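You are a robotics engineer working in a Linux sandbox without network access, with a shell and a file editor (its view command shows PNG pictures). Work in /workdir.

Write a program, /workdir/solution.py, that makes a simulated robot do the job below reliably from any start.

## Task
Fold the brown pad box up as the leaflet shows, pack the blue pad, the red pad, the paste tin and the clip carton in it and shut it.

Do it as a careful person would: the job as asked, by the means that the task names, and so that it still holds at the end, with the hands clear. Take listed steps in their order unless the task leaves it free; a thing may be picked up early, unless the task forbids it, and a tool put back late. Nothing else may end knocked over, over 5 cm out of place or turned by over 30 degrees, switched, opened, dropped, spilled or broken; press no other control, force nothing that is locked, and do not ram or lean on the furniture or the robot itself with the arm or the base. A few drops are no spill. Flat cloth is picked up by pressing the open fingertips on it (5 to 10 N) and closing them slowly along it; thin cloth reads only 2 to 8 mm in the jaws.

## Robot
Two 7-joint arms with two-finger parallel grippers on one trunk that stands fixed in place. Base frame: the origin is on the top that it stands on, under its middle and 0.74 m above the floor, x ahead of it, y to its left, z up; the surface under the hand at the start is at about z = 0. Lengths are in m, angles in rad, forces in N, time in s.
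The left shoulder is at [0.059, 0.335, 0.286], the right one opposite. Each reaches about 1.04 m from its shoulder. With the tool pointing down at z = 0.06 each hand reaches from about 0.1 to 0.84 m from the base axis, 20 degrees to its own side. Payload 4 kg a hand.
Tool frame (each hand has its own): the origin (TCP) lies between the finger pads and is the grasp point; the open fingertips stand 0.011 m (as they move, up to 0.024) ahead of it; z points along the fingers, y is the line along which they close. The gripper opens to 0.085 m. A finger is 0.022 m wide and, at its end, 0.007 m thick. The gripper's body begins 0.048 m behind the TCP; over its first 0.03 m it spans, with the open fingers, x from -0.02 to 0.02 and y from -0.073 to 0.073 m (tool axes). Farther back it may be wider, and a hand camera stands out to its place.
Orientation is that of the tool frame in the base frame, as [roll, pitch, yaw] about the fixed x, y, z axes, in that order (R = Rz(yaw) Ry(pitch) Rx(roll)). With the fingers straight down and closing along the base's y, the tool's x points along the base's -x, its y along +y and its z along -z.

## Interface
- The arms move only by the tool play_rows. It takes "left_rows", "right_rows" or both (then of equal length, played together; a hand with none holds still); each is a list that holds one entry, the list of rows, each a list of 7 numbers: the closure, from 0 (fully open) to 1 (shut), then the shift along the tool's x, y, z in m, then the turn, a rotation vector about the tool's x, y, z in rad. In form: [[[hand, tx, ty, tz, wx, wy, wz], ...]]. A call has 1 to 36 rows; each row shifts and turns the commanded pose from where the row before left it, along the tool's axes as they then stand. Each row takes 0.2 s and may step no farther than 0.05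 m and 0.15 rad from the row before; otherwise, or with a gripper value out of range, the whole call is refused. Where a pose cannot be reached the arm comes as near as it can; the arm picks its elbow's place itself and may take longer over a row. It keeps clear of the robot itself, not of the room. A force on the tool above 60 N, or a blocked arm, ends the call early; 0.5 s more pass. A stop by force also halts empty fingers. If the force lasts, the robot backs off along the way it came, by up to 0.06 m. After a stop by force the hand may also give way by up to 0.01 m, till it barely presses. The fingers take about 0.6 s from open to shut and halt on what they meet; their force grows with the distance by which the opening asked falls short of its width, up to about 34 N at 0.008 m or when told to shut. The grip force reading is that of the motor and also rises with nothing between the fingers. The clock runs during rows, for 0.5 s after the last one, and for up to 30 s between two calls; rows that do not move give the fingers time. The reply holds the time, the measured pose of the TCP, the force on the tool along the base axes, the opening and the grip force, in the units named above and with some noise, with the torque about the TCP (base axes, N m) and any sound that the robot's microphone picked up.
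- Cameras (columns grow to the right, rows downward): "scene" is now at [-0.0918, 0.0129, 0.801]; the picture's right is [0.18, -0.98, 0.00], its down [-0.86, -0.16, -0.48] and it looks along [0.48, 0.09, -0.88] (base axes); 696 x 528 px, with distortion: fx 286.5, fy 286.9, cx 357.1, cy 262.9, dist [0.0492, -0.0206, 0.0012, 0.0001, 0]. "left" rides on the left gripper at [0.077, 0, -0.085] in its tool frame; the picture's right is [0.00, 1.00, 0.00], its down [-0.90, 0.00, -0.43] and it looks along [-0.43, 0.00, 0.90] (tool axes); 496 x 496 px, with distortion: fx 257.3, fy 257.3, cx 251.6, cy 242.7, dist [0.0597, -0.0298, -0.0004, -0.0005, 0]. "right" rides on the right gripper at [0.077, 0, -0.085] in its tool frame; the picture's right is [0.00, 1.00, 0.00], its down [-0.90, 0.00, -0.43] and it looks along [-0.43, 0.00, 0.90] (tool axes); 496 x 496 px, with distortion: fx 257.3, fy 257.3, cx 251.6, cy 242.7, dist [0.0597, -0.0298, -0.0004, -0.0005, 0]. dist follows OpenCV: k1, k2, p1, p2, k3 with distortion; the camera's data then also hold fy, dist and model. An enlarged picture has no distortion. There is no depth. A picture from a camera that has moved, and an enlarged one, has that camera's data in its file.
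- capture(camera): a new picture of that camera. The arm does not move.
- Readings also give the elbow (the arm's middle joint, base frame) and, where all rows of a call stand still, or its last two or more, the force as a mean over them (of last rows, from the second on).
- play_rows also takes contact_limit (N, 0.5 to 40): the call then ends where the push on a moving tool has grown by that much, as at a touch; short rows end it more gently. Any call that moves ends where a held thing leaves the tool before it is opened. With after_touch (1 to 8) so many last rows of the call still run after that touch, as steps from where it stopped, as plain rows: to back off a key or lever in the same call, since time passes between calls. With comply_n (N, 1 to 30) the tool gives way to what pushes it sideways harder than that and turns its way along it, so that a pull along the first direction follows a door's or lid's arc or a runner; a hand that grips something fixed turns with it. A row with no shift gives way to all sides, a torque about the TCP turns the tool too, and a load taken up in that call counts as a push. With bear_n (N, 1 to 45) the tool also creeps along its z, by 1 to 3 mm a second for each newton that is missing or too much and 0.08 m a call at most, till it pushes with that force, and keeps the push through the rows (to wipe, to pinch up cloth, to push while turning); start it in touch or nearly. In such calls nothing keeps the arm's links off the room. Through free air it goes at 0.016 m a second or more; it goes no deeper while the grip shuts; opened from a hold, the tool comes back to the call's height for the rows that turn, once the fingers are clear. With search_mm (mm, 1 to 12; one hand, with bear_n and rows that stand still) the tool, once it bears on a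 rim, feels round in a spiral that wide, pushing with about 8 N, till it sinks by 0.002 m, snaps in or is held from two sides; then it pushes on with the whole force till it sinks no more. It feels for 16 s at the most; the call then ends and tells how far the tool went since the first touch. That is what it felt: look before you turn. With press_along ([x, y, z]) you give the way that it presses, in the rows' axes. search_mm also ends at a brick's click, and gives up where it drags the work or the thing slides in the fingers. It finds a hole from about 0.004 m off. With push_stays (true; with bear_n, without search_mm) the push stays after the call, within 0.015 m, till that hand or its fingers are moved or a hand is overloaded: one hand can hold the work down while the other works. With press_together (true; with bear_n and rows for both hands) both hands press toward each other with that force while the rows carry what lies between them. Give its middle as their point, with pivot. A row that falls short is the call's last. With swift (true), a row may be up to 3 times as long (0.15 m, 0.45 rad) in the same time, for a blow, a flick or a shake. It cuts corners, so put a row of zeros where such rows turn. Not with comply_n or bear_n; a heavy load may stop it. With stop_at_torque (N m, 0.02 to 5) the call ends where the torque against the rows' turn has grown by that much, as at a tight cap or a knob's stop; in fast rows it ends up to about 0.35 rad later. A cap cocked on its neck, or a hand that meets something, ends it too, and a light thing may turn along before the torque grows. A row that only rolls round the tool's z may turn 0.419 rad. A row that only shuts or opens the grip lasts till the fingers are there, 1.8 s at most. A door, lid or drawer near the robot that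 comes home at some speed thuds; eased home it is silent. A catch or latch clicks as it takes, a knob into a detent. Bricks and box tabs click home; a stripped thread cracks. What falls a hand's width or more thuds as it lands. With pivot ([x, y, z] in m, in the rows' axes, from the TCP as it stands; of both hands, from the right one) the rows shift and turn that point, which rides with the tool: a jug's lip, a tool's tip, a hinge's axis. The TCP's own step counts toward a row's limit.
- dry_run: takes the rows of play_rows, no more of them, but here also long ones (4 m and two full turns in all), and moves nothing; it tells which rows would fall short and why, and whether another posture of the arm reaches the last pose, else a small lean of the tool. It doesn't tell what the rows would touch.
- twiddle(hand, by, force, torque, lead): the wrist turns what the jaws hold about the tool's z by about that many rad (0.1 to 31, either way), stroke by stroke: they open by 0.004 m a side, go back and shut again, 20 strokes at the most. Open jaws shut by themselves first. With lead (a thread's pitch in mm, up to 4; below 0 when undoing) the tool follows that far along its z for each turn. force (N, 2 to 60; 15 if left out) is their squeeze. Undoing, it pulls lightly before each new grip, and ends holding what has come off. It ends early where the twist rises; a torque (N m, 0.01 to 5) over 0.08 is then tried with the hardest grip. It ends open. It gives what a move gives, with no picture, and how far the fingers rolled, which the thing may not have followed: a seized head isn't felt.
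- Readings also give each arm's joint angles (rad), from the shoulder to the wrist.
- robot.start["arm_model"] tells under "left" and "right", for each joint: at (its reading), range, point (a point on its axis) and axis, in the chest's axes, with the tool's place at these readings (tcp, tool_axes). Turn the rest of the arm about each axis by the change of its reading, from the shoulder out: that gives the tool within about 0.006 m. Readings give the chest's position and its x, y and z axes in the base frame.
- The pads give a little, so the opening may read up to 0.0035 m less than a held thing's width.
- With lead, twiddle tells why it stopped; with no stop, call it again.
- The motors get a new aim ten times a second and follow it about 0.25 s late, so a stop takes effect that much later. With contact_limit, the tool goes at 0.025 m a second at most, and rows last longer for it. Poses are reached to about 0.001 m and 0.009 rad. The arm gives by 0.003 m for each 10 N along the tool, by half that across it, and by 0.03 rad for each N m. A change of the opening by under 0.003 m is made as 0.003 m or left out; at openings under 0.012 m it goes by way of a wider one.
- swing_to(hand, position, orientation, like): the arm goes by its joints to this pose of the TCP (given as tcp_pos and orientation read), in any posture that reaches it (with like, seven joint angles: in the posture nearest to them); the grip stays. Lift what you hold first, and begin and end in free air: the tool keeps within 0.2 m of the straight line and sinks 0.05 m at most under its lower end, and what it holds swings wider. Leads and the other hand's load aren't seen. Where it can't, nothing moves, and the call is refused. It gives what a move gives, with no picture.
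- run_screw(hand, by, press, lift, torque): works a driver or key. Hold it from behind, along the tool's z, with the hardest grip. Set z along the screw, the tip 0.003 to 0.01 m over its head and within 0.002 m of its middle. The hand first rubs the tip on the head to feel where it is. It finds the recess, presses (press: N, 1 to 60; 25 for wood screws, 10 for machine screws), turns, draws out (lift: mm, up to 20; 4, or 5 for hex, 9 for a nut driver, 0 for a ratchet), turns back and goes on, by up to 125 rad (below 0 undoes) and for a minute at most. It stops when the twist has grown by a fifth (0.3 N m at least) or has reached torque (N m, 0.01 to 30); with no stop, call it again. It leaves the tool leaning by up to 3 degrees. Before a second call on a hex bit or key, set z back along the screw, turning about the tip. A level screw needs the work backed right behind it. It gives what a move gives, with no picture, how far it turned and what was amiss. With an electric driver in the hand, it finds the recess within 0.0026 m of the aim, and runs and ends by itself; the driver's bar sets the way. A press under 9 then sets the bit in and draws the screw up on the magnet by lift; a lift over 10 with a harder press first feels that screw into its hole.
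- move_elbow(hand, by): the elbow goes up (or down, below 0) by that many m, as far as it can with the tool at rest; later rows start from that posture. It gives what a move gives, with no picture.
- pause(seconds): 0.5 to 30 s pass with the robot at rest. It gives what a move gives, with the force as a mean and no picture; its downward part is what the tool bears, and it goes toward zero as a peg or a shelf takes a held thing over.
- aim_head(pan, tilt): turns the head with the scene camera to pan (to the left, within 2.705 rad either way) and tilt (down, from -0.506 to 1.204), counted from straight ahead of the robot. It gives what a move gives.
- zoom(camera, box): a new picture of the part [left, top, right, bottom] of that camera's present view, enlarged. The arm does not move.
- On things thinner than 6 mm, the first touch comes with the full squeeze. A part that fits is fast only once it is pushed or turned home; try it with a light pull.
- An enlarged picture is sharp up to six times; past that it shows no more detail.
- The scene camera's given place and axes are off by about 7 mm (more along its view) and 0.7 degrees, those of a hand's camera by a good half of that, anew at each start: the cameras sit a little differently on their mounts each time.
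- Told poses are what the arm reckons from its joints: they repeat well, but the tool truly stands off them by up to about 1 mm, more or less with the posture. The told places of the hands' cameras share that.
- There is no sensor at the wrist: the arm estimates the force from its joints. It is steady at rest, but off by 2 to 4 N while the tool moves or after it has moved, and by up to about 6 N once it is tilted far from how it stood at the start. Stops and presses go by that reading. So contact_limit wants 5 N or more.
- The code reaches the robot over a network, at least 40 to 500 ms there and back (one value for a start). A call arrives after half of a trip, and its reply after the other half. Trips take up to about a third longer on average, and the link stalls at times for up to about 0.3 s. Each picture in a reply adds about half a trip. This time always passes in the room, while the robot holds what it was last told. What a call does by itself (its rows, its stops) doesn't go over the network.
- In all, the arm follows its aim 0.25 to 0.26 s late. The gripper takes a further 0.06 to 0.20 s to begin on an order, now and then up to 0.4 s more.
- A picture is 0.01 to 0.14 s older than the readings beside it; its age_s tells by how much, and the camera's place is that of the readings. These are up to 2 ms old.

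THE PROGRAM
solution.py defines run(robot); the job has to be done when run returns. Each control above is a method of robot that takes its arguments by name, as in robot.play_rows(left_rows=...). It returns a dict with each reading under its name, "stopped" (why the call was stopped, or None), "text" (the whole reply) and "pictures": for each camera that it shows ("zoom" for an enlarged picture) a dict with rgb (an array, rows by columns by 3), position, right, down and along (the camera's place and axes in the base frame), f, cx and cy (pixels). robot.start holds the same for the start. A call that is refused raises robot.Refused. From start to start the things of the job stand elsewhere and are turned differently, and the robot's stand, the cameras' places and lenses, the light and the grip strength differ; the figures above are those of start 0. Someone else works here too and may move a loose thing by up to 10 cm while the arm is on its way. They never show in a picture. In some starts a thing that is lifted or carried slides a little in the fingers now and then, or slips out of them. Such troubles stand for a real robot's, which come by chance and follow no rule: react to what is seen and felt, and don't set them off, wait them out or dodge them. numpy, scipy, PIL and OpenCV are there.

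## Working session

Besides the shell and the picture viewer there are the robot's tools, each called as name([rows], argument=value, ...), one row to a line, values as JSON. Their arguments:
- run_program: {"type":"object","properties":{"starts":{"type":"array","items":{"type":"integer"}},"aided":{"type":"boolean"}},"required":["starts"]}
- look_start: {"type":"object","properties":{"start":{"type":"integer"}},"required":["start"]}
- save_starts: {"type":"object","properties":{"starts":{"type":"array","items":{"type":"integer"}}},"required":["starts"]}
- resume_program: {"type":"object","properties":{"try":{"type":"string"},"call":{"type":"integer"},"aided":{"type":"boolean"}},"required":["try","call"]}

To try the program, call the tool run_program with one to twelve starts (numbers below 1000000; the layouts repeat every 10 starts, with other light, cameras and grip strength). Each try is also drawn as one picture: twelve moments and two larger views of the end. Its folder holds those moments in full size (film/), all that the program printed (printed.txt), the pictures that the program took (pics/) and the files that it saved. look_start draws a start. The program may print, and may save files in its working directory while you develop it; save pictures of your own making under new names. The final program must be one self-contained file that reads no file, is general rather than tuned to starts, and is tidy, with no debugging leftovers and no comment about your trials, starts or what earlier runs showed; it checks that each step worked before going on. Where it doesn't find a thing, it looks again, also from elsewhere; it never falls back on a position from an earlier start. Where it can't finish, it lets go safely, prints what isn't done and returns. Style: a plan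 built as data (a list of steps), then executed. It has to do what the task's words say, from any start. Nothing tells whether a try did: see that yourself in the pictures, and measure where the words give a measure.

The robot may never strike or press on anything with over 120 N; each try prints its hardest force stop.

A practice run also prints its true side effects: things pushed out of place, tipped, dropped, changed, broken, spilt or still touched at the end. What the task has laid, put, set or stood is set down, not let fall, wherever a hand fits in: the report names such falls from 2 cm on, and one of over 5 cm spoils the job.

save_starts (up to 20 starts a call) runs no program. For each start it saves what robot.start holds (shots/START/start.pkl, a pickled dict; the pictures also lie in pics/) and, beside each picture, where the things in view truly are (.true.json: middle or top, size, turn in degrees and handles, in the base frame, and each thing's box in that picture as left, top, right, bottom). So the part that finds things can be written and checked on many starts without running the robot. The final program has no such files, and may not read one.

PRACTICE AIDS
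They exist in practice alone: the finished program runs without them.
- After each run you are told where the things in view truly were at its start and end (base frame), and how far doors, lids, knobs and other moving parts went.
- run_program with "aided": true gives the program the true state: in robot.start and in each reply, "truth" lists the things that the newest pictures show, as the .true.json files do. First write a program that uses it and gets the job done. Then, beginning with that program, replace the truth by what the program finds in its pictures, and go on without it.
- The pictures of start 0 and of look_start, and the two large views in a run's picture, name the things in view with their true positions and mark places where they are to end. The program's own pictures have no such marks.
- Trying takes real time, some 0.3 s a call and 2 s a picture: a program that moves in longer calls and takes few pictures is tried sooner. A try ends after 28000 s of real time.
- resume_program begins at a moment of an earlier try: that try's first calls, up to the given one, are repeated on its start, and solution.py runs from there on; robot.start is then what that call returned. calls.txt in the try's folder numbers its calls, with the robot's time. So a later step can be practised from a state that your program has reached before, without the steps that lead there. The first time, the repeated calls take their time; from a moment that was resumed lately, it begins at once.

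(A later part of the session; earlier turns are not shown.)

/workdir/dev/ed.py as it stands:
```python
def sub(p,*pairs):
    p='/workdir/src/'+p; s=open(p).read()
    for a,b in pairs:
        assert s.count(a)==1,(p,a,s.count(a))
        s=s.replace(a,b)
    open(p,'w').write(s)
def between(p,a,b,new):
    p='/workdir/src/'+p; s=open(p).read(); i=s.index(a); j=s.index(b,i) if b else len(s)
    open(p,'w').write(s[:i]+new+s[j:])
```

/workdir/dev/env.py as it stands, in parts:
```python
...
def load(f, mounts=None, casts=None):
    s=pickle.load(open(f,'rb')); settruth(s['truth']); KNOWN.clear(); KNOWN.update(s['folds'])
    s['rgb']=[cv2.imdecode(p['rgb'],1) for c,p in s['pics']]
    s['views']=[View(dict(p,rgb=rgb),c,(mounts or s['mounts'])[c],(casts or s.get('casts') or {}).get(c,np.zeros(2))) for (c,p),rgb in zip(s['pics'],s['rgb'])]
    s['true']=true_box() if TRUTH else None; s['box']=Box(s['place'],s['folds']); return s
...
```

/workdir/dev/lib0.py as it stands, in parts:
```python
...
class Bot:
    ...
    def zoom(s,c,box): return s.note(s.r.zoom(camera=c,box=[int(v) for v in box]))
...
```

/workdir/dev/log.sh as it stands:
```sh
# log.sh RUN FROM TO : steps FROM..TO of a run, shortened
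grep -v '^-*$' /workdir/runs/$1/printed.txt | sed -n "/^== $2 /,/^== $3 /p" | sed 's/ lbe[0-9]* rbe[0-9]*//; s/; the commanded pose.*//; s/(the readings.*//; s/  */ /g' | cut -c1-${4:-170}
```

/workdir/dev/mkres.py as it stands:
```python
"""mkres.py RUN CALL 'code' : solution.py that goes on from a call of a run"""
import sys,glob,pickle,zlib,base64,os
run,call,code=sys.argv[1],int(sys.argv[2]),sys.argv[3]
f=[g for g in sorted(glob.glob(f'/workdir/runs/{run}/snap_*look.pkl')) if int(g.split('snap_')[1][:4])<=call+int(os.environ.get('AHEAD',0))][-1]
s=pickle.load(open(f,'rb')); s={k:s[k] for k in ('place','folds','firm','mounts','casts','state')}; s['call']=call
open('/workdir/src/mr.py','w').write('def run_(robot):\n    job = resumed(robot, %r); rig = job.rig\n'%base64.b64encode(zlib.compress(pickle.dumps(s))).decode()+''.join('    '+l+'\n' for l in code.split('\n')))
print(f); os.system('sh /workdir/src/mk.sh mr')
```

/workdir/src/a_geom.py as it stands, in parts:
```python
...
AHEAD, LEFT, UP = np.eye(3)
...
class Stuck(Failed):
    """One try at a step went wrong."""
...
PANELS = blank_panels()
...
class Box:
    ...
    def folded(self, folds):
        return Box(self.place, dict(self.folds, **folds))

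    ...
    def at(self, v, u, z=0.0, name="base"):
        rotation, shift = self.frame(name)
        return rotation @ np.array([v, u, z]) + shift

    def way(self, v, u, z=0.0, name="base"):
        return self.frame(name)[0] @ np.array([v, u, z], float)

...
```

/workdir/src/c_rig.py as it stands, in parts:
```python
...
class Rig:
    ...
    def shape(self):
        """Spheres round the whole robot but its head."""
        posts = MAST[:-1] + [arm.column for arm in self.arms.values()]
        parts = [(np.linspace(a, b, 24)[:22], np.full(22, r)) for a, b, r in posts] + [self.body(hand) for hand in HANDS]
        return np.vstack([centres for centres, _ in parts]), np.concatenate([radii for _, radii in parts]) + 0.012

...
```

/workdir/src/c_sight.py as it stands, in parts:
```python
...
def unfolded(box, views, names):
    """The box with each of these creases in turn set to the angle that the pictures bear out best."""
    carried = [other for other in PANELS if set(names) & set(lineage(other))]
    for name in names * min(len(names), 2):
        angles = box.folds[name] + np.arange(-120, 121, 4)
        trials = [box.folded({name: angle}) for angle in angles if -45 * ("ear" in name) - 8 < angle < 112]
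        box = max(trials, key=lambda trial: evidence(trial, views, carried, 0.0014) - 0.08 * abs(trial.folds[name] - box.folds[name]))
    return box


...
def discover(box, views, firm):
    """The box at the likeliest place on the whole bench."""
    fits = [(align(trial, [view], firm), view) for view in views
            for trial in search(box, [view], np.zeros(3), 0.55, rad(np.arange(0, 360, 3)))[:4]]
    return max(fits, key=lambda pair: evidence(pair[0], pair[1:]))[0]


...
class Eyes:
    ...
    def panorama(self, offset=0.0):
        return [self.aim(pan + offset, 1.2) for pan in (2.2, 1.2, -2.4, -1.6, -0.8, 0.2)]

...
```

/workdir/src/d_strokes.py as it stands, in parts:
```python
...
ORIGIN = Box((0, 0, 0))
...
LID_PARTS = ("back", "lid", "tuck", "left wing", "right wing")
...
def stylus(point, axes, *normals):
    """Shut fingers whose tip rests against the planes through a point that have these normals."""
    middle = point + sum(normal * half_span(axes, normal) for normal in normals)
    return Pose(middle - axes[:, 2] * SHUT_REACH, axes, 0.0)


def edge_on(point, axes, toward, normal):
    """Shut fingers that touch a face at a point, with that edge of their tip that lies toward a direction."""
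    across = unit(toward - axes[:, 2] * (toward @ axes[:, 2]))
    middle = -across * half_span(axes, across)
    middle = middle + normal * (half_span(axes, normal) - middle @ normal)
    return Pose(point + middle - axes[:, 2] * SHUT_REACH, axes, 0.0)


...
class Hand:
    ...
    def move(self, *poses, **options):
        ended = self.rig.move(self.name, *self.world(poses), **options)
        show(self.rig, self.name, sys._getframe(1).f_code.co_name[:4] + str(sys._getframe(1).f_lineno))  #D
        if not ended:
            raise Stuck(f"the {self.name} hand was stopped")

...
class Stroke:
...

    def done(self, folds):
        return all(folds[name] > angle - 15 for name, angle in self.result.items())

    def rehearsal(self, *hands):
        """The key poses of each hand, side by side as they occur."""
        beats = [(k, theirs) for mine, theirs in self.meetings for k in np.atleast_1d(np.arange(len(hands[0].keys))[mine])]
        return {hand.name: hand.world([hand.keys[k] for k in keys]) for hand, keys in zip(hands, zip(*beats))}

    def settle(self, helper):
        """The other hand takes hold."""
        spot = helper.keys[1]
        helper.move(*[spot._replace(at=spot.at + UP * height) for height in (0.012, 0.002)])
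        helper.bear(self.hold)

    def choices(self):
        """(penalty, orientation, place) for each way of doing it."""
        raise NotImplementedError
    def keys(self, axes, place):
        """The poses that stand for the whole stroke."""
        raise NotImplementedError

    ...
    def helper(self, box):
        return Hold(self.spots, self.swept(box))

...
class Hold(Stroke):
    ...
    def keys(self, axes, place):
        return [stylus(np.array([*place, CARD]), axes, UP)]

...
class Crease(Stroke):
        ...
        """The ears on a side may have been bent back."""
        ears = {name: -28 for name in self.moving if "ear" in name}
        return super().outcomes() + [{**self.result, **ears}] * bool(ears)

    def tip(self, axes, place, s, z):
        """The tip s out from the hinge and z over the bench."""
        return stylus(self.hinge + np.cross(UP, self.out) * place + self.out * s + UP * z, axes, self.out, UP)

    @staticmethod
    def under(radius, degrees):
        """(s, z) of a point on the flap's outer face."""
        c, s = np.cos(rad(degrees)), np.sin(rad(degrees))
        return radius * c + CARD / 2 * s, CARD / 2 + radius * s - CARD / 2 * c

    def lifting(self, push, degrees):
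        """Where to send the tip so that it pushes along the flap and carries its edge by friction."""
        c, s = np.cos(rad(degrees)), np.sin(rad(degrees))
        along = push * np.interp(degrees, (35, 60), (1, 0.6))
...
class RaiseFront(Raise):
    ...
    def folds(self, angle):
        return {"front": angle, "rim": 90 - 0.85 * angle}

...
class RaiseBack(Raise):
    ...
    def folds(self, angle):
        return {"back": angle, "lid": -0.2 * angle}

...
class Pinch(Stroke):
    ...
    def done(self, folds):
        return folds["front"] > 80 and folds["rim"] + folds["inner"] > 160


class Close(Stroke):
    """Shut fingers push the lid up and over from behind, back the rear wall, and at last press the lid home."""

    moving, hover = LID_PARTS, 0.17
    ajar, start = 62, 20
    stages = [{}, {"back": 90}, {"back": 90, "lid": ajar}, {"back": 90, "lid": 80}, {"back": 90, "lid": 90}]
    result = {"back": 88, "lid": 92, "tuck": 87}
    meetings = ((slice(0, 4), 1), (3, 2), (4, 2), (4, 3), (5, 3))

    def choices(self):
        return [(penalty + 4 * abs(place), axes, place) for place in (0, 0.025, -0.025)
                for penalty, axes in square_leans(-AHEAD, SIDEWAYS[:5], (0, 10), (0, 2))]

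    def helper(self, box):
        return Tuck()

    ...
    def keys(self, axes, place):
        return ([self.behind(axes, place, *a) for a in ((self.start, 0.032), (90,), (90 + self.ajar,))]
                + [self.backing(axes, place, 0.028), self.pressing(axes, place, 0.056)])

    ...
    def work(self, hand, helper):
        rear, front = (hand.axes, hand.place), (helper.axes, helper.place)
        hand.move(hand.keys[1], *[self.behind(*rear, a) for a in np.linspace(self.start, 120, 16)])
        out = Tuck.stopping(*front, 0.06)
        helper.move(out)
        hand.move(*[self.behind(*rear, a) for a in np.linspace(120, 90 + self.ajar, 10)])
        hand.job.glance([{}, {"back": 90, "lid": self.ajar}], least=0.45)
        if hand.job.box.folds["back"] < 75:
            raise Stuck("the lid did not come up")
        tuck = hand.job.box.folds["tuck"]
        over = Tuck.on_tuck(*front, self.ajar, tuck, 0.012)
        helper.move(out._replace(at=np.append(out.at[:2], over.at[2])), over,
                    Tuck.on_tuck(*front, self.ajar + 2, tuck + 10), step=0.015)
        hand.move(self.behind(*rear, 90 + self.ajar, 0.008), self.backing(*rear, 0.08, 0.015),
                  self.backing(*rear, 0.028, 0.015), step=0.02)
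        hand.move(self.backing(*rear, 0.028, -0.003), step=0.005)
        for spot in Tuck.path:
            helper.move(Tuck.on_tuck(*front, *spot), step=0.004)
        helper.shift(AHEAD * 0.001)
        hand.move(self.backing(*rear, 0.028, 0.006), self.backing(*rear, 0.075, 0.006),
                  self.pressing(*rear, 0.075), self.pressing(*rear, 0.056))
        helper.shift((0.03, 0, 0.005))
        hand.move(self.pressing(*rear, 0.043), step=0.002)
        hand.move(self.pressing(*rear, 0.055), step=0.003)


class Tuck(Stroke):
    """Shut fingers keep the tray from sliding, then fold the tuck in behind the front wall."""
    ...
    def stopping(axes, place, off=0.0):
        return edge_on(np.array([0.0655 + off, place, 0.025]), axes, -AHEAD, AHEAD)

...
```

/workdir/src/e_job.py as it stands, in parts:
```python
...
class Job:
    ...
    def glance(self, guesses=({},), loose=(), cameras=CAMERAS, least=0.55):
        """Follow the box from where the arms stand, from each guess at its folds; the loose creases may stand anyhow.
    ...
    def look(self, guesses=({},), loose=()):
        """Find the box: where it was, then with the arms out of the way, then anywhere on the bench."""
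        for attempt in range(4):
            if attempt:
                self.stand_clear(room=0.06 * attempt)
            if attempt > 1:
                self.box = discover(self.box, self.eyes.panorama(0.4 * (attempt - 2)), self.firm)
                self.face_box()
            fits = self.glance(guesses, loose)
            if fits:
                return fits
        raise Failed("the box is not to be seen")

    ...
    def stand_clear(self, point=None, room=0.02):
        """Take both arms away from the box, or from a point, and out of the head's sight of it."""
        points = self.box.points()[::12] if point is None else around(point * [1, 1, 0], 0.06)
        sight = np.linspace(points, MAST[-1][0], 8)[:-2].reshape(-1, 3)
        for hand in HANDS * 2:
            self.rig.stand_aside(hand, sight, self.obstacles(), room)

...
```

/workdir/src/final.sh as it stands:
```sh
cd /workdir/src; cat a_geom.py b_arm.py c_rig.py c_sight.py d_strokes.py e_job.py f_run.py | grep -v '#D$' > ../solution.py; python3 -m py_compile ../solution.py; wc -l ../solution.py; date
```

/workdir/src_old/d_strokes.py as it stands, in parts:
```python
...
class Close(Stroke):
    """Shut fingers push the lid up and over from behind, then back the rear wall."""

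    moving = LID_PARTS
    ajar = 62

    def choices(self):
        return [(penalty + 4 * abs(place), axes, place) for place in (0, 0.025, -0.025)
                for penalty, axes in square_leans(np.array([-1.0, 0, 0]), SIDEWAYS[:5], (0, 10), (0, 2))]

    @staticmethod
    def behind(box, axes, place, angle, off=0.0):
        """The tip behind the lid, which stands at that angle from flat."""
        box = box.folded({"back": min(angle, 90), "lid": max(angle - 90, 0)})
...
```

```bash
cd /workdir; sh dev/log.sh 058_start34 17 99 200 | sed -n 14,30p; for r in runs/05[68]_start*; do echo -n "${r##*/} "; sh dev/log.sh ${r##*/} 17 99 200 | grep -m1 -A1 "sett1" | cut -c1-60 | tr '\n' ' '; sh dev/log.sh ${r##*/} 17 99 200 | grep -m1 -A1 "costs" | tail -1 | cut -c1-50; done; sed -n 640,660p runs/058_start34/calls.txt | cut -c1-150
```

```text
slide [ 0.408 -0.252 -0.762] -> [ 0.375 -0.2 -0.785] [('right', (-0.03, 0.119, 0.03))] 0.1
 perf1807 B19 T45 | lag [ 0 0 -1] F [-2 -2 1] w31 | 0.408 -0.252 -44 #634 962s
 perf1809 B19 T45 | lag [0 0 0] F [ 1 -3 -1] w3 | 0.376 -0.202 -44 #636 965s
 costs ['1.1', '1.2', '1.2']
 left z[ 0.17 0. -0.98] x[-1. 0. -0.2] 0 c0.4 right z[-0.5 0. -0.87] x[-0. -1. 0.] 0 c0.7
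 sett1673 B19 T45 | lag [1 0 0] F [ 2 -1 0] w0 | 0.376 -0.202 -44 #650 982s
 work1677 B91 L28 T-6 | lag [0 0 1] F [-3 -1 3] w0 | 0.376 -0.202 -44 #653 987s
 work1679 B91 L28 T-6 | lag [0 0 0] F [-1 0 0] w0 | 0.376 -0.202 -44 #654 988s
 work1680 B91 L59 T-6 | lag [1 0 2] F [ 0 -2 4] w0 | 0.376 -0.202 -44 #655 991s
 work1686 B90 L61 T-6 | lag [0 0 0] F [-1 0 0] w0 | 0.376 -0.202 -44 #659 997s
 work1688 B69 L35 T-6 | lag [ 0 -1 8] F [-8 0 17] w0 | 0.377 -0.202 -44 #660 999s
 work1690 B91 L34 T-6 | lag [-2 -1 12] F [-12 0 24] w0 | 0.377 -0.203 -44 #661 1000s
 work1692 B91 L34 T-6 | lag [0 0 0] F [ 1 -1 0] w0 | 0.377 -0.203 -44 #662 1002s
 work1692 B91 L34 T-6 | lag [0 0 0] F [ 0 -2 1] w0 | 0.378 -0.204 -44 #663 1003s
 work1692 B91 L34 T-6 | lag [1 0 0] F [0 0 1] w0 | 0.378 -0.204 -44 #664 1004s
 work1692 B91 L34 T-6 | lag [ 0 -1 0] F [-1 0 0] w0 | 0.378 -0.205 -44 #665 1005s
 work1692 B91 L34 T-6 | lag [0 0 0] F [-1 -1 0] w0 | 0.379 -0.205 -44 #666 1006s
056_start20  sett1673 B22 T45 | lag [2 0 0] F [3 1 1] w0 | 0.391 -0.199   SEE 0.73 err [-2.1 -0.9 -0.4] moved 0.002 #600  left z[ 0.17 0. -0.98] x[-1. 0. -0.2] 0 c0.7 righ
056_start21  sett1673 B23 T46 | lag [ 1 -1 0] F [ 3 0 -2] w0 | 0.375 -0.  work1677 B91 L29 T46 | lag [0 0 0] F [0 0 3] w0 | 0.375 -0.  left z[ 0.17 0. -0.98] x[-1. 0. -0.2] 0 c0.6 righ
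056_start22  sett1673 B24 T46 | lag [ 1 0 -1] F [ 4 -1 -2] w0 | 0.396 -0  work1677 B91 L28 T46 | lag [-1 0 0] F [-1 -1 5] w0 | 0.395   left z[ 0.17 0. -0.98] x[-1. 0. -0.2] 0 c0.6 righ
056_start25  sett1673 B22 T44 | lag [ 0 -1 1] F [ 2 -1 1] w0 | -0.155 -0  SEE 0.72 err [ 3.1 -2.6 0.6] moved 0.001 #966  right z[ 0.17 0. -0.98] x[-1. 0. -0.2] 0 c0.8 lef
056_start27  sett1673 B26 T46 | lag [0 0 0] F [ 1 -1 -1] w0 | -0.176 -0.  work1677 B91 L30 T46 | lag [ 0 -1 1] F [-1 -1 1] w0 | -0.17  right z[ 0.17 0. -0.98] x[-1. 0. -0.2] 0 c0.6 lef
056_start29  sett1673 B22 T45 | lag [1 0 0] F [ 2 0 -1] w0 | 0.376 -0.20  work1677 B91 L28 T45 | lag [0 0 1] F [-1 -1 1] w0 | 0.376 -  left z[ 0.17 0. -0.98] x[-1. 0. -0.2] 0 c0.5 righ
058_start33 058_start34  sett1673 B19 T45 | lag [1 0 0] F [ 2 -1 0] w0 | 0.376 -0.20  work1677 B91 L28 T-6 | lag [0 0 1] F [-3 -1 3] w0 | 0.376 -  left z[ 0.17 0. -0.98] x[-1. 0. -0.2] 0 c0.4 righ
058_start35  sett1673 B24 T43 | lag [1 0 0] F [ 4 -1 0] w0 | -0.174 -0.2  work1677 B91 L29 T43 | lag [0 0 1] F [-3 0 3] w0 | -0.175 -  right z[ 0.17 0. -0.98] x[-1. 0. -0.2] 0 c0.8 lef
058_start36  sett1673 B23 T46 | lag [ 1 -1 0] F [3 0 1] w0 | 0.397 -0.20  work1677 B91 L29 T46 | lag [0 0 0] F [-1 -1 4] w0 | 0.396 -  left z[ 0.17 0. -0.98] x[-1. 0. -0.2] 0 c0.7 righ
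058_start38  sett1673 B24 T46 | lag [1 0 0] F [ 4 -1 0] w0 | -0.252 -0.2  work1677 B91 L29 T47 | lag [ 0 -1 1] F [-3 0 -1] w0 | -0.25  left z[ 0.17 -0.25 -0.95] x[-1. -0. -0.2] -0.025 
058_start47  sett1673 B20 T45 | lag [0 1 0] F [1 0 0] w0 | -0.177 -0.225  work1677 B91 L28 T45 | lag [0 0 1] F [-3 2 2] w0 | -0.178 -  right z[ 0. 0. -1.] x[-1. 0. 0.] 0 c0.8 left z[-0
640 979.3 s dry_run
641 979.5 s capture
642 979.7 s capture
643 979.9 s zoom
644 981.8 s play_rows
645 981.9 s zoom
646 982.2 s capture
647 987.1 s play_rows
648 988.1 s play_rows
649 990.7 s play_rows
650 990.9 s capture
651 991.1 s capture
652 991.3 s zoom
653 996.9 s play_rows
654 999.1 s play_rows
655 1000.5 s play_rows
656 1001.6 s play_rows
657 1002.6 s play_rows
658 1003.6 s play_rows
659 1004.6 s play_rows
660 1005.6 s play_rows
```

```bash
cd /workdir/dev; python3 - <<'EOF'
from ed import *
between('d_strokes.py','''    def done(self, folds):
        return folds["back"] > 80''','''    @staticmethod
    def backing(''','''    def done(self, folds):
        """With the lid down, a flap that had not gone in would lie flat on a wall."""
        return folds["back"] > 80 and folds["lid"] > 85 and min(folds[name] for name in LID_PARTS[2:]) > 30

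    @staticmethod
    def behind(axes, place, back, lid, tuck=45, off=0.0):
        """The tip behind the lid. While the tuck overhangs, its edge is taken low on the finger, where it cannot hook."""
        box = ORIGIN.folded({"back": back, "lid": lid, "tuck": tuck})
        if back + lid < 90:
            crease, edge = (box.at(v, place, 0, "tuck") for v in (-0.2245, -0.259))
            height = np.interp(back + lid + tuck, (85, 120), (edge[2] - 0.02, crease[2] - 0.014))
            return stylus(np.array([min(crease[0], edge[0]) - off, place, height]), axes, -AHEAD, UP)
        spot = box.at(np.interp(back + lid, (90, 110, 150), (-0.21, -0.205, -0.165)), place, -off, "lid")
        return edge_on(spot, axes, AHEAD, box.way(0, 0, -1, "lid"))

''')
sub('d_strokes.py',
('''    ajar, start = 62, 20
''','''    ajar = 62
'''),
('''        return ([self.behind(axes, place, *a) for a in ((self.start, 0.032), (90,), (90 + self.ajar,))]
''','''        return ([self.behind(axes, place, *folds) for folds in ((20, 0, 45, 0.018), (90, 0), (90, self.ajar))]
'''),
('''        hand.move(hand.keys[1], *[self.behind(*rear, a) for a in np.linspace(self.start, 120, 16)])
        out = Tuck.stopping(*front, 0.06)
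        helper.move(out)
        hand.move(*[self.behind(*rear, a) for a in np.linspace(120, 90 + self.ajar, 10)])
        hand.job.glance([{}, {"back": 90, "lid": self.ajar}], least=0.45)
        if hand.job.box.folds["back"] < 75:
            raise Stuck("the lid did not come up")
        tuck = hand.job.box.folds["tuck"]
''','''        back, lid, tuck = (hand.job.box.folds[name] for name in LID_PARTS[:3])
        hand.move(hand.keys[1], self.behind(*rear, back, lid, tuck, 0.008), step=0.02)
        for a in np.linspace(back, 90, 8): hand.move(self.behind(*rear, a, lid, tuck), step=0.012)  #D
        hand.move(*[self.behind(*rear, a, lid, tuck) for a in np.linspace(90, 90, 15)],
                  *[self.behind(*rear, 90, a) for a in np.linspace(lid, 30, 6)], step=0.012)
        out = Tuck.stopping(*front, 0.06)
        helper.move(out)
        hand.move(*[self.behind(*rear, 90, a) for a in np.linspace(30, self.ajar, 10)])
        hand.job.glance([{}, {"back": 90, "lid": self.ajar}], ("tuck",), least=0.45)
        back, lid, tuck = (hand.job.box.folds[name] for name in LID_PARTS[:3])
        if back < 75 or lid > self.ajar + 15 or tuck < 20:
            raise Stuck("the lid does not stand ready to be tucked in")
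'''),
('self.behind(*rear, 90 + self.ajar, 0.008)','self.behind(*rear, 90, self.ajar, off=0.008)'))
sub('c_sight.py',('''if -45 * ("ear" in name) - 8 < angle < 112]''','''if -45 * (name.endswith(("ear", "tuck"))) - 8 < angle < 112]'''))
sub('e_job.py',
('''        """Find the box: where it was, then with the arms out of the way, then anywhere on the bench."""
        for attempt in range(4):
            if attempt:
                self.stand_clear(room=0.06 * attempt)
            if attempt > 1:
                self.box = discover(self.box, self.eyes.panorama(0.4 * (attempt - 2)), self.firm)
''','''        """Find the box: where it was, then with the arms out of the way, then with its folds sprung back, then anywhere."""
        for attempt in range(5):
            if attempt:
                self.stand_clear(room=0.05 * attempt)
            if attempt > 1:
                loose = tuple(name for name in PANELS if name in loose or self.box.folds[name] > 8 and name not in self.firm)
            if attempt > 2:
                self.box = discover(self.box, self.eyes.panorama(0.4 * (attempt - 3)), self.firm)
'''))
EOF
python3 mkres.py 058_start34 643 "job.places={s:job.box.place for s in [PLAN[17][1]]}; go_on(job,17)"
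```

```text
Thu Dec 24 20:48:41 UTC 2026
/workdir/runs/058_start34/snap_0641_look.pkl
```

resume_program(try="058_start34", call=643, aided=true)

```text
start 34: the program ran to its end; ended at 1276 s after 172 calls; force stops 0; side effects: none; picture: runs/059_start34/film.png
truly, at the start (base frame, m): brown pad box middle [0.264, -0.018, 0.002], turned 92.0 degrees; blue pad middle [0.43, 0.238, 0.021], turned 89.0 degrees; brown pad box inside top [0.262, -0.018, 0.003], turned 92.0 degrees; red pad middle [0.353, 0.242, 0.021], turned 84.0 degrees; paste tin middle [0.274, 0.246, 0.023], turned 95.0 degrees; clip carton middle [0.199, 0.249, 0.023], turned 91.0 degrees; brown pad box wall top middle [0.374, -0.015, 0.002], turned to -0.0 degrees (shut 90.0, open 0.0); brown pad box inner wall middle [0.399, -0.014, 0.002], turned to -0.0 degrees (shut 90.0, open 0.0); brown pad box front wall middle [0.35, -0.015, 0.002], turned to -0.0 degrees (shut 90.0, open 0.0); brown pad box right front ear middle [0.347, 0.125, 0.002], turned to -0.0 degrees (shut 90.0, open 0.0); brown pad box left front ear middle [0.356, -0.156, 0.002], turned to -0.0 degrees (shut 90.0, open 0.0); brown pad box right side middle [0.259, 0.122, 0.002], turned to 0.0 degrees (shut 90.0, open 0.0); brown pad box left side middle [0.268, -0.159, 0.002], turned to 0.0 degrees (shut 90.0, open 0.0); brown pad box back wall middle [0.178, -0.021, 0.002], turned to -0.0 degrees (shut 90.0, open 0.0); brown pad box right back ear middle [0.174, 0.119, 0.002], turned to 0.0 degrees (shut 90.0, open 0.0); pad kit board middle [0.314, 0.244, 0.006], turned 87.0 degrees
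truly, at the end (base frame, m): brown pad box middle [0.38, -0.206, 0.002], turned 46.0 degrees; blue pad middle [0.324, -0.217, 0.012], turned 53.0 degrees; brown pad box inside top [0.379, -0.205, 0.003], turned 46.0 degrees; red pad middle [0.39, -0.141, 0.012], turned 38.0 degrees; paste tin middle [0.431, -0.177, 0.014], turned 97.0 degrees; clip carton middle [0.367, -0.238, 0.014], turned 46.0 degrees; pad kit board middle [0.314, 0.244, 0.006], turned 87.0 degrees; beige shorts middle [0.222, -0.629, 0.036], its own corners (two of the hem, then the upper outer ends) [[0.272, -0.641, 0.001], [0.266, -0.524, 0.001], [0.156, -0.511, 0.004], [0.134, -0.66, 0.002]], the middle of its top edge [0.202, -0.553, 0.001], 17% lying open; brown pad box left front ear middle [0.364, -0.321, 0.024], turned to 73.5 degrees (shut 90.0, open 0.0); brown pad box inner wall middle [0.467, -0.29, 0.033], turned to 49.5 degrees (shut 90.0, open 0.0); brown pad box left side middle [0.296, -0.293, 0.023], turned to 86.7 degrees (shut 90.0, open 0.0); brown pad box left lid wing middle [0.239, -0.226, 0.095], turned to 95.9 degrees (shut 90.0, open 0.0); brown pad box wall top middle [0.459, -0.282, 0.012], turned to 4.9 degrees (shut 90.0, open 0.0); brown pad box front wall middle [0.441, -0.265, 0.006], turned to 12.9 degrees (shut 90.0, open 0.0); brown pad box right lid wing middle [0.396, -0.064, 0.095], turned to 96.6 degrees (shut 90.0, open 0.0); brown pad box lid flap middle [0.299, -0.128, 0.166], turned to 1.1 degrees (shut 90.0, open 0.0)
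truly, parts that move: brown pad box wall top turns from 90 (shut) to 0 (open) degrees: -0 at the start, -0.1 to 22.3 on the way, 4.9 at the end; brown pad box inner wall turns from 90 (shut) to 0 (open) degrees: -0 at the start, -0 to 130.9 on the way, 49.5 at the end; brown pad box front wall turns from 90 (shut) to 0 (open) degrees: -0 at the start, -0.1 to 91 on the way, 12.9 at the end; brown pad box right front ear turns from 90 (shut) to 0 (open) degrees: -0 at the start, -30.8 to 155.6 on the way, 78.7 at the end; brown pad box left front ear turns from 90 (shut) to 0 (open) degrees: -0 at the start, -61.4 to 145.2 on the way, 73.5 at the end; brown pad box right side turns from 90 (shut) to 0 (open) degrees: 0 at the start, 0 to 147.7 on the way, 82.9 at the end; brown pad box left side turns from 90 (shut) to 0 (open) degrees: 0 at the start, 0 to 157.3 on the way, 86.7 at the end; brown pad box back wall turns from 90 (shut) to 0 (open) degrees: -0 at the start, -0 to 83.9 on the way, 44.4 at the end
err [-26.   -4.2   0.4] moved 0.028 | [37, 54, 20, 81, 96, 59, 107] -16 #775
   SEE 0.55 err [ -36.8   -6.5 -179.9] moved 0.028 | [84, 80, 22, 1, 88, 59, 87] 74 #795
   SEE 0.53 err [ -36.9   -6.7 -179.7] moved 0.029 | [84, 80, 22, 1, 89, 59, 111] 64 #815
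Traceback (most recent call last):
  File "solution.py", line 2454, in take_up
    self.look()
    ~~~~~~~~~^^
  File "solution.py", line 2215, in look
    raise Failed("the box is not to be seen")
<run_path>.Failed: the box is not to be seen
--------------------------------------------------------------------------------------------------------------------------------------------------------------------------------------------------------------------------------------------------------------------------------------------------------------------------------------------------------------------------------------------------------------------------------------------------------------------------------------------------------------------------------------------------------------------------------------------------------------------------------------------------------------------------------------------------------------------------------------------------------------------------------------------------------------------------------------------------------------------------------------------------------------------------------------------------------------------------------------------------------------------------------------------------------------------------------------------------------------------------------------------------------------------------------------------------------------------------------------------------------------------------------------------------------------------------------------------------------------------------------------------------------------------------------------------------------------------------------------------------------------------------------------------------------------------------------------------------------------------------------------------------------------------------------------------------------------------------------------------------------------------------------------------------------------------------------------------------------------------------------------------------------------------------------------------------------------------------------------------------------------------------------------------------------------------------------
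```

```bash
cd /workdir; grep -v '^-*$' runs/059_start34/printed.txt | head -5 | cut -c1-200; grep -n "moved 0.0[2-9]\|moved 0.1" runs/05[68]_start*/printed.txt | cut -c1-140; sh dev/log.sh 058_start34 7 9 | head -50
```

```text
== 17 shut the lid #644
  costs ['0.9', '1.0', '1.0']
   left z[ 0.17  0.   -0.98] x[-1.   0.  -0.2] 0 c0.3 right z[-0.5   0.   -0.87] x[-0. -1.  0.] 0 c0.6
   SEE 0.57 err [ 0.2 -1.3  0.1] moved 0.017 #651
  costs ['0.9', '1.0', '1.0']
runs/056_start20/printed.txt:19:   SEE 0.83 err [-0.9 -1.6  0.1] moved 0.106 #49
runs/056_start20/printed.txt:26:   SEE 0.86 err [-0.5 -2.7 -0. ] moved 0.023 #66
runs/056_start21/printed.txt:26:   SEE 0.71 err [-0.9  0.4  0.4] moved 0.094 #64
runs/056_start21/printed.txt:32:   SEE 0.76 err [-1.6  0.9 -0.1] moved 0.020 #82
runs/056_start22/printed.txt:20:   SEE 0.79 err [-1.3  0.5  0.1] moved 0.172 #49
runs/056_start22/printed.txt:26:   SEE 0.79 err [-1.5 -0.7 -0.2] moved 0.042 #69
runs/056_start22/printed.txt:351:   SEE 0.69 err [-2.9 -1.9 -0.9] moved 0.034 #674
runs/056_start22/printed.txt:356:   SEE 0.68 err [-3.5 -1.7  0.1] moved 0.032 #688
runs/056_start22/printed.txt:361:   SEE 0.69 err [-2.5 -2.4  0.6] moved 0.027 #702
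runs/056_start22/printed.txt:366:   SEE 0.69 err [-3.1 -2.2  0.5] moved 0.023 #716
runs/056_start22/printed.txt:381:   SEE 0.69 err [-2.6 -2.9  0.3] moved 0.020 #758
runs/056_start22/printed.txt:386:   SEE 0.69 err [-3.1 -2.7  0.5] moved 0.022 #772
runs/056_start25/printed.txt:32:   SEE 0.82 err [2.5 0.2 0.5] moved 0.052 #94
runs/056_start25/printed.txt:531:   SEE 0.73 err [ 0.7 -1.3  0.6] moved 0.031 | [14, 0, 47, 97, 107] 389 | [92, 89, 70, 92, 111] 321 #991
runs/056_start25/printed.txt:554:   SEE 0.74 err [ 1.2 -1.7  0.6] moved 0.029 | [14, 0, 47, 96, 98] 369 | [92, 88, 70, 93, 98] 339 #1034
runs/056_start25/printed.txt:605:   SEE 0.73 err [ 1.1 -0.5  0.7] moved 0.040 | [13, 0, 45, 95, 102] 372 | [92, 89, 69, 93, 110] 258 #1138
runs/056_start25/printed.txt:633:   SEE 0.72 err [ 0.8 -1.1  1. ] moved 0.036 | [14, 0, 47, 88, 102] 372 | [93, 88, 67, 84, 110] 320 #1202
runs/056_start27/printed.txt:29:   SEE 0.74 err [-0.2  0.2  0.1] moved 0.123 #65
runs/056_start27/printed.txt:37:   SEE 0.86 err [-1.9  0.6 -0. ] moved 0.044 #86
runs/056_start29/printed.txt:19:   SEE 0.83 err [-0.2  0.6 -0. ] moved 0.127 #48
runs/056_start29/printed.txt:25:   SEE 0.80 err [-0.9 -0.   0. ] moved 0.027 #67
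runs/058_start33/printed.txt:25:   SEE 0.81 err [ 0.  -1.4 -0. ] moved 0.048 #54
runs/058_start33/printed.txt:33:   SEE 0.83 err [-0.3 -1.3 -0.1] moved 0.064 #72
runs/058_start33/printed.txt:41:   SEE 0.85 err [-0.4 -0.9  0. ] moved 0.027 #91
runs/058_start33/printed.txt:79:   SEE 0.76 err [-1.2 -0.7 -0. ] moved 0.165 #273
runs/058_start33/printed.txt:85:   SEE 0.82 err [ 0.  -0.4  0.2] moved 0.043 #291
runs/058_start34/printed.txt:35:   SEE 0.81 err [-0.9  1.2  0.2] moved 0.021 #82
runs/058_start34/printed.txt:320:   SEE 0.71 err [ 1.4 -0.2 -0.2] moved 0.033 | [76, 47, -1, 104, 109] 258 #677
runs/058_start35/printed.txt:25:   SEE 0.80 err [-0.3  0.3 -0.2] moved 0.042 #60
runs/058_start35/printed.txt:79:   SEE 0.21 err [  32.3 -300.2  -64.6] moved 0.178 #284
runs/058_start35/printed.txt:86:   SEE 0.24 err [  35.6 -336.   -53.6] moved 0.174 #300
runs/058_start35/printed.txt:98:   SEE 0.75 err [ 0.  -0.  -0.2] moved 0.105 #358
runs/058_start35/printed.txt:107:   SEE 0.90 err [ 0.8  0.  -0.5] moved 0.030 #402
runs/058_start35/printed.txt:113:   SEE 0.90 err [ 0.9 -0.4 -0.7] moved 0.020 #420
runs/058_start36/printed.txt:19:   SEE 0.83 err [-1.2  0.1 -0. ] moved 0.117 #48
runs/058_start36/printed.txt:25:   SEE 0.87 err [-1.7 -0.4 -0. ] moved 0.023 #65
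runs/058_start38/printed.txt:41:   SEE 0.88 err [ 0.7 -0.4  0.6] moved 0.042 #55
runs/058_start38/printed.txt:49:   SEE 0.89 err [ 0.1 -0.4  0.3] moved 0.031 #75
runs/058_start38/printed.txt:57:   SEE 0.88 err [ 0.6 -0.6  0.5] moved 0.030 #94
runs/058_start38/printed.txt:65:   SEE 0.88 err [ 0.4 -0.7  0.4] moved 0.032 #114
runs/058_start38/printed.txt:77:   SEE 0.87 err [ 1.3 -0.   0.3] moved 0.067 #142
runs/058_start38/printed.txt:91:   SEE 0.79 err [0.8 1.2 0.3] moved 0.051 #186
runs/058_start47/printed.txt:28:   SEE 0.71 err [-0.2 -0.9  0.1] moved 0.038 #66
runs/058_start47/printed.txt:36:   SEE 0.24 err [ -67.5 -139.2  -58.1] moved 0.097 #89
runs/058_start47/printed.txt:55:   SEE 0.26 err [  45.7 -255.3  -79.6] moved 0.150 #161
runs/058_start47/printed.txt:65:   SEE 0.30 err [  83.2 -318.5  -59.6] moved 0.169 #216
runs/058_start47/printed.txt:74:   SEE 0.79 err [-0.6  0.2 -0.1] moved 0.020 #271
runs/058_start47/printed.txt:82:   SEE 0.79 err [-0.2 -0.2  0. ] moved 0.068 #289
runs/058_start47/printed.txt:88:   SEE 0.82 err [-1.1 -0.6 -0.2] moved 0.163 #308
runs/058_start47/printed.txt:94:   SEE 0.83 err [-1.2  0.2  0.1] moved 0.042 #328
runs/058_start47/printed.txt:404:   SEE 0.79 err [-1.1 -0.1  0.4] moved 0.033 | [91, 92, 69, 83, 45] 390 | [90, 92, 87, 82, 45] 386 | [91, 9
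runs/058_start47/printed.txt:425:   SEE 0.79 err [-1.1 -0.3  0.5] moved 0.034 | [91, 92, 69, 83, 49] 414 | [90, 92, 87, 83, 49] 401 | [90, 9
== 7 raise the front wall #291
 costs ['1.7', '1.7', '1.8']
 right z[ 0. -0.26 -0.97] x[ 0. 1. -0.3] 0.03 c0.5 left z[ 0.18 0.18 -0.97] x[-0.7 -0.7 -0.3] (-0.02, -0.025) c0.3
 sett1320 R59 I11 lS80 rS80 lfe79 rfe73 | lag [0 0 0] F [ 0 -2 1] w0 | 0.384 -0.199 -43 #300 524s
 work1526 R59 I11 lS80 rS80 lfe79 rfe73 | lag [ 0 -1 0] F [-1 -1 0] w56 | 0.385 -0.200 -43 #307 530s
 work1527 R76 I14 lS80 rS80 lfe79 rfe73 | lag [2 0 1] F [ 2 -2 1] w3 | 0.385 -0.200 -43 #308 532s
 work1528 F92 R18 I-4 lS78 rS76 lfe101 rfe100 | lag [4 0 0] F [ 7 1 -1] w3 | 0.385 -0.201 -43 #309 536s
 work1529 F60 R38 I2 lS78 rS76 lfe81 rfe80 | lag [0 0 0] F [-1 1 1] w3 | 0.385 -0.201 -43 #310 537s
 SEE 0.79 err [ 0. -0.6 0.3] moved 0.001 | [50, 39, -4] 438 | [36, 48, 8] 438 #316
 REST F44 R42 I4 lS78 rS76 lfe79 rfe73 | lag [0 0 0] F [-1 -1 0] w41 | 0.385 -0.200 -43 #316 540s
== 8 roll it over the ears till its tabs sit in the slots #316
 costs ['0.5', '0.6', '0.6']
 right z[ 0. 0. -1.] x[0. 1. 0.] 0 c0.1 left z[ 0.18 0.18 -0.97] x[-0.7 -0.7 -0.3] (-0.045, -0.03) c0.3
 sett1320 F44 R42 I4 lS78 rS76 lfe79 rfe73 | lag [0 0 0] F [ 1 -1 3] w0 | 0.385 -0.200 -43 #325 558s
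 work1607 F44 R42 I4 lS78 rS76 lfe79 rfe73 | lag [0 0 1] F [0 0 1] w85 | 0.386 -0.202 -42 #332 564s
 work1609 F56 R42 I4 lS78 rS75 lfe79 rfe78 | lag [1 0 0] F [2 0 0] w85 | 0.386 -0.202 -42 #333 565s
 work1609 F87 R42 I4 lS78 rS75 lfe93 rfe95 | lag [ 2 0 -1] F [ 5 0 -2] w85 | 0.386 -0.202 -42 #334 567s
 work1609 F80 R50 I9 lS78 rS77 lfe87 rfe87 | lag [3 0 1] F [ 4 -1 2] w51 | 0.386 -0.202 -42 #335 570s
 work1609 F76 R66 I14 lS78 rS80 lfe87 rfe87 | lag [4 0 2] F [ 5 -1 6] w50 | 0.386 -0.202 -42 #336 571s
 work1609 F76 R77 I19 lS78 rS85 lfe90 rfe89 | lag [3 0 6] F [ 4 -5 16] w49 | 0.386 -0.203 -42 #337 574s
 work1609 F72 R90 I21 lS78 rS90 lfe88 rfe88 | lag [ 6 0 12] F [ 5 -9 28] w48 | 0.386 -0.203 -42 #338 576s
 work1609 F85 R64 I80 lS89 rS89 lfe89 rfe89 | lag [2 0 1] F [2 0 4] w35 | 0.386 -0.203 -43 #339 577s
 work1610 F89 R84 I79 lS89 rS89 lfe90 rfe90 | lag [1 0 0] F [1 1 0] w22 | 0.386 -0.203 -43 #340 578s
 work1615 F90 R71 I109 lS89 rS89 lfe90 rfe90 | lag [ 2 -1 0] F [ 0 -3 2] w9 | 0.386 -0.203 -43 #341 580s
 work1618 F90 R72 I109 lS89 rS89 lfe90 rfe90 | lag [ 2 -1 0] F [ 0 -3 0] w9 | 0.386 -0.203 -43 #342 581s
 SEE 0.76 err [ 0.3 -0.4 0.2] moved 0.001 | [89, 80, 96] 363 | [89, 83, 93] 359 #348
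 REST F89 R80 I98 lS88 rS89 lfe90 rfe90 | lag [ 0 0 -1] F [-2 0 0] w35 | 0.385 -0.202 -43 #348 585s
== 9 fold the left wing of the lid up #348
```

```bash
cd /workdir/dev; python3 - <<'EOF'
from ed import *
sub('d_strokes.py',
('''        for a in np.linspace(back, 90, 8): hand.move(self.behind(*rear, a, lid, tuck), step=0.012)  #D
''',''),('np.linspace(90, 90, 15)','np.linspace(back, 90, 15)'))
EOF
cd ..; ls pics start0/pics runs/002*/pics runs/003*/pics | head -60; grep -il leaflet shots/*/pics/*.json | head -3; python3 - <<'EOF'
import json,glob
for f in sorted(glob.glob('/workdir/shots/0/pics/*scene*.true.json'))[:1]:
    d=json.load(open(f))
    for t in (d if isinstance(d,list) else d.get('things',d)): print(str(t)[:330])
EOF
```

```text
pics:

runs/002_start6/pics:
000_left.json
000_left.png
000_right.json
000_right.png
000_scene.json
000_scene.png
002_scene.json
002_scene.png
004_scene.json
004_scene.png
005_zoom.json
005_zoom.png
006_zoom.json
006_zoom.png
007_zoom.json
007_zoom.png

runs/003_start8/pics:
000_left.json
000_left.png
000_right.json
000_right.png
000_scene.json
000_scene.png
002_scene.json
002_scene.png
004_scene.json
004_scene.png
006_scene.json
006_scene.png

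start0/pics:
000_left.json
000_left.png
000_right.json
000_right.png
000_scene.json
000_scene.png
{'name': 'brown pad box', 'centre': [0.308, -0.007, 0.002], 'size': [0.238, 0.128, 0.003], 'yaw': 77.0, 'tilt': 0, 'foot_top_z': [0.0, 0.003], 'box': [344, 247, 429, 309]}
{'name': 'blue pad', 'centre': [0.428, 0.268, 0.021], 'size': [0.098, 0.045, 0.018], 'yaw': 95.0, 'tilt': 0, 'foot_top_z': [0.012, 0.03], 'box': [297, 222, 326, 236]}
{'name': 'brown pad box inside', 'top': [0.307, -0.006, 0.003], 'size': [0.211, 0.091], 'yaw': 77.0}
{'name': 'red pad', 'centre': [0.351, 0.264, 0.021], 'size': [0.098, 0.045, 0.018], 'yaw': 90.0, 'tilt': 0, 'foot_top_z': [0.012, 0.03], 'box': [291, 241, 322, 256]}
{'name': 'paste tin', 'centre': [0.272, 0.261, 0.023], 'size': [0.044, 0.044, 0.022], 'yaw': 101.0, 'tilt': 0, 'foot_top_z': [0.012, 0.034], 'box': [292, 262, 308, 278]}
{'name': 'clip carton', 'centre': [0.197, 0.257, 0.023], 'size': [0.07, 0.036, 0.022], 'yaw': 97.0, 'tilt': 0, 'foot_top_z': [0.012, 0.034], 'box': [281, 284, 308, 299]}
{'name': 'brown pad box front wall', 'centre': [0.392, -0.026, 0.002], 'moves': 'turns', 'axis': [-0.23, -0.97, 0.0], 'pivot': [0.371, -0.021, 0.002], 'now': -0.0, 'shut_open': [90.0, 0.0], 'box': [360, 237, 433, 274]}
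{'name': 'brown pad box wall top', 'centre': [0.416, -0.032, 0.002], 'moves': 'turns', 'axis': [-0.23, -0.97, 0.0], 'pivot': [0.413, -0.031, 0.002], 'now': -0.0, 'shut_open': [90.0, 0.0], 'box': [366, 236, 432, 262]}
{'name': 'brown pad box inner wall', 'centre': [0.44, -0.038, 0.002], 'handles': [[0.453, -0.041, 0.002]], 'moves': 'turns', 'axis': [-0.23, -0.97, 0.0], 'pivot': [0.419, -0.033, 0.002], 'now': -0.0, 'shut_open': [90.0, 0.0], 'box': [367, 227, 436, 261]}
{'name': 'brown pad box right front ear', 'centre': [0.426, 0.11, 0.002], 'handles': [[0.446, 0.101, 0.002]], 'moves': 'turns', 'axis': [-0.23, -0.97, 0.0], 'pivot': [0.4, 0.117, 0.002], 'now': -0.0, 'shut_open': [90.0, 0.0], 'box': [349, 232, 365, 248]}
{'name': 'brown pad box left front ear', 'centre': [0.362, -0.164, 0.002], 'handles': [[0.384, -0.16, 0.002]], 'moves': 'turns', 'axis': [-0.23, -0.97, 0.0], 'pivot': [0.335, -0.158, 0.002], 'now': -0.0, 'shut_open': [90.0, 0.0], 'box': [430, 261, 445, 280]}
{'name': 'brown pad box right side', 'centre': [0.341, 0.13, 0.002], 'moves': 'turns', 'axis': [0.97, -0.23, 0.0], 'pivot': [0.336, 0.109, 0.002], 'now': 0.0, 'shut_open': [90.0, 0.0], 'box': [332, 244, 360, 279]}
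{'name': 'brown pad box back wall', 'centre': [0.225, 0.013, 0.002], 'moves': 'turns', 'axis': [0.23, 0.97, 0.0], 'pivot': [0.246, 0.008, 0.002], 'now': -0.0, 'shut_open': [90.0, 0.0], 'box': [337, 279, 417, 323]}
{'name': 'brown pad box left side', 'centre': [0.276, -0.143, 0.002], 'moves': 'turns', 'axis': [-0.97, 0.23, 0.0], 'pivot': [0.281, -0.122, 0.002], 'now': 0.0, 'shut_open': [90.0, 0.0], 'box': [417, 274, 442, 314]}
{'name': 'brown pad box right back ear', 'centre': [0.258, 0.15, 0.002], 'handles': [[0.239, 0.15, 0.002]], 'moves': 'turns', 'axis': [0.23, 0.97, 0.0], 'pivot': [0.282, 0.145, 0.002], 'now': 0.0, 'shut_open': [90.0, 0.0], 'box': [328, 274, 343, 292]}
{'name': 'brown pad box left back ear', 'centre': [0.193, -0.124, 0.002], 'handles': [[0.178, -0.111, 0.002]], 'moves': 'turns', 'axis': [0.23, 0.97, 0.0], 'pivot': [0.217, -0.13, 0.002], 'now': 0.0, 'shut_open': [90.0, 0.0], 'box': [412, 308, 430, 328]}
```

```bash
cd /workdir; python3 - <<'EOF'
import cv2,numpy as np,glob
fs=sorted(glob.glob('runs/002_start6/pics/*zoom.png'))+sorted(glob.glob('runs/003_start8/pics/*zoom.png'))
print(fs)
ims=[cv2.imread(f) for f in fs[:6]]
ims=[cv2.resize(i,(int(i.shape[1]*450/i.shape[0]),450)) for i in ims]
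w=max(i.shape[1] for i in ims); ims=[np.pad(i,((0,0),(0,w-i.shape[1]),(0,0))) for i in ims]
while len(ims)%3: ims.append(ims[0]*0)
cv2.imwrite('/tmp/a.png',np.vstack([np.hstack(ims[i:i+3]) for i in range(0,len(ims),3)]))
EOF
```

```text
['runs/002_start6/pics/005_zoom.png', 'runs/002_start6/pics/006_zoom.png', 'runs/002_start6/pics/007_zoom.png']
```

View /tmp/a.png

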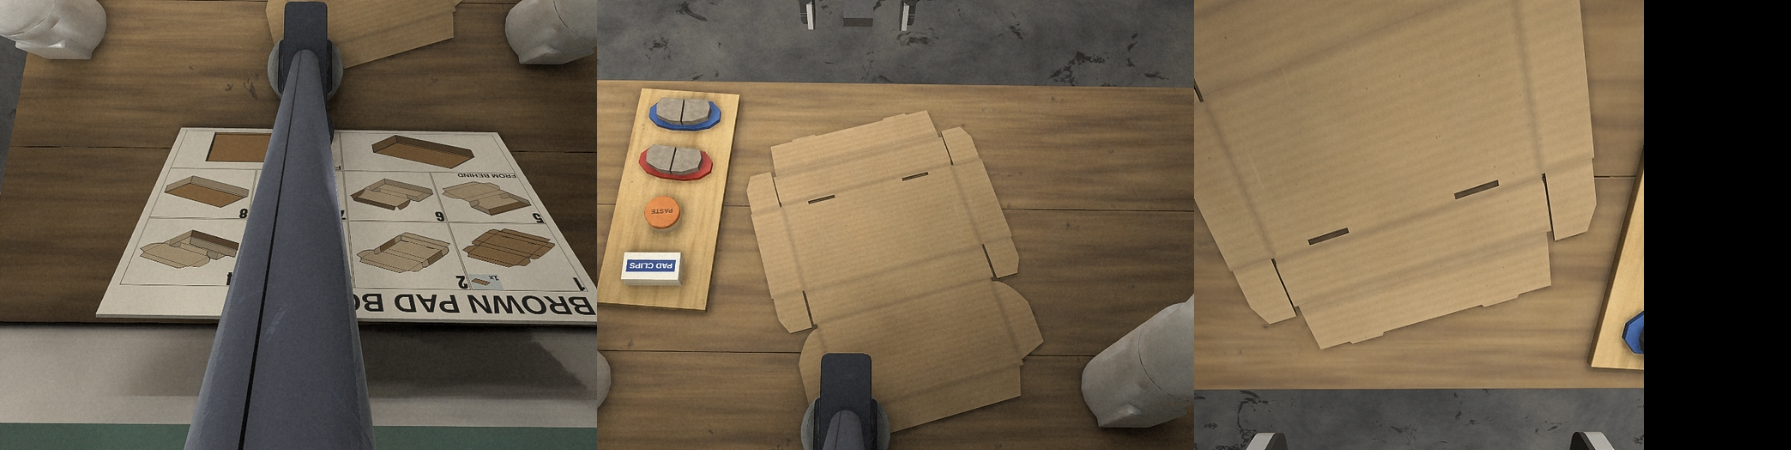

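```bash
cd /workdir; ls runs/00[3-6]*/pics | grep png | tr '\n' ' '; ls /tmp/*.png dev/*.png 2>/dev/null | head -30; grep -il "leaflet" dev/* /workdir/*.md 2>/dev/null
```

```text
000_left.png 000_right.png 000_scene.png 002_scene.png 004_scene.png 006_scene.png 000_left.png 000_right.png 000_scene.png 002_zoom.png 003_zoom.png 004_zoom.png 005_zoom.png 006_zoom.png 000_left.png 000_right.png 000_scene.png 002_right.png 003_zoom.png 004_zoom.png 005_zoom.png 006_zoom.png 008_zoom.png 012_left.png 014_left.png 017_left.png 018_right.png 000_left.png 000_right.png 000_scene.png 030_scene.png 045_right.png 071_right.png /tmp/a.png
/tmp/m.png
/tmp/p.png
/tmp/place13.png
/tmp/place14.png
/tmp/q.png
dev/m.png
dev/scenes.png
```

```bash
cd /workdir; python3 - <<'EOF'
import cv2,numpy as np,glob
fs=sorted(glob.glob('runs/004*/pics/*zoom.png'))+sorted(glob.glob('runs/005*/pics/*zoom.png'))+['runs/005'+glob.glob('runs/005*')[0][8:]+'/pics/002_right.png']
print(fs)
ims=[cv2.imread(f) for f in fs[:12]]
ims=[cv2.resize(i,(int(i.shape[1]*250/i.shape[0]),250)) for i in ims]
w=max(i.shape[1] for i in ims); ims=[np.pad(i,((0,0),(0,w-i.shape[1]),(0,0))) for i in ims]
while len(ims)%4: ims.append(ims[0]*0)
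cv2.imwrite('/tmp/a.png',np.vstack([np.hstack(ims[i:i+4]) for i in range(0,len(ims),4)]))
EOF
```

```text
['runs/004_start8/pics/002_zoom.png', 'runs/004_start8/pics/003_zoom.png', 'runs/004_start8/pics/004_zoom.png', 'runs/004_start8/pics/005_zoom.png', 'runs/004_start8/pics/006_zoom.png', 'runs/005_start4/pics/003_zoom.png', 'runs/005_start4/pics/004_zoom.png', 'runs/005_start4/pics/005_zoom.png', 'runs/005_start4/pics/006_zoom.png', 'runs/005_start4/pics/008_zoom.png', 'runs/005_start4/pics/002_right.png']
```

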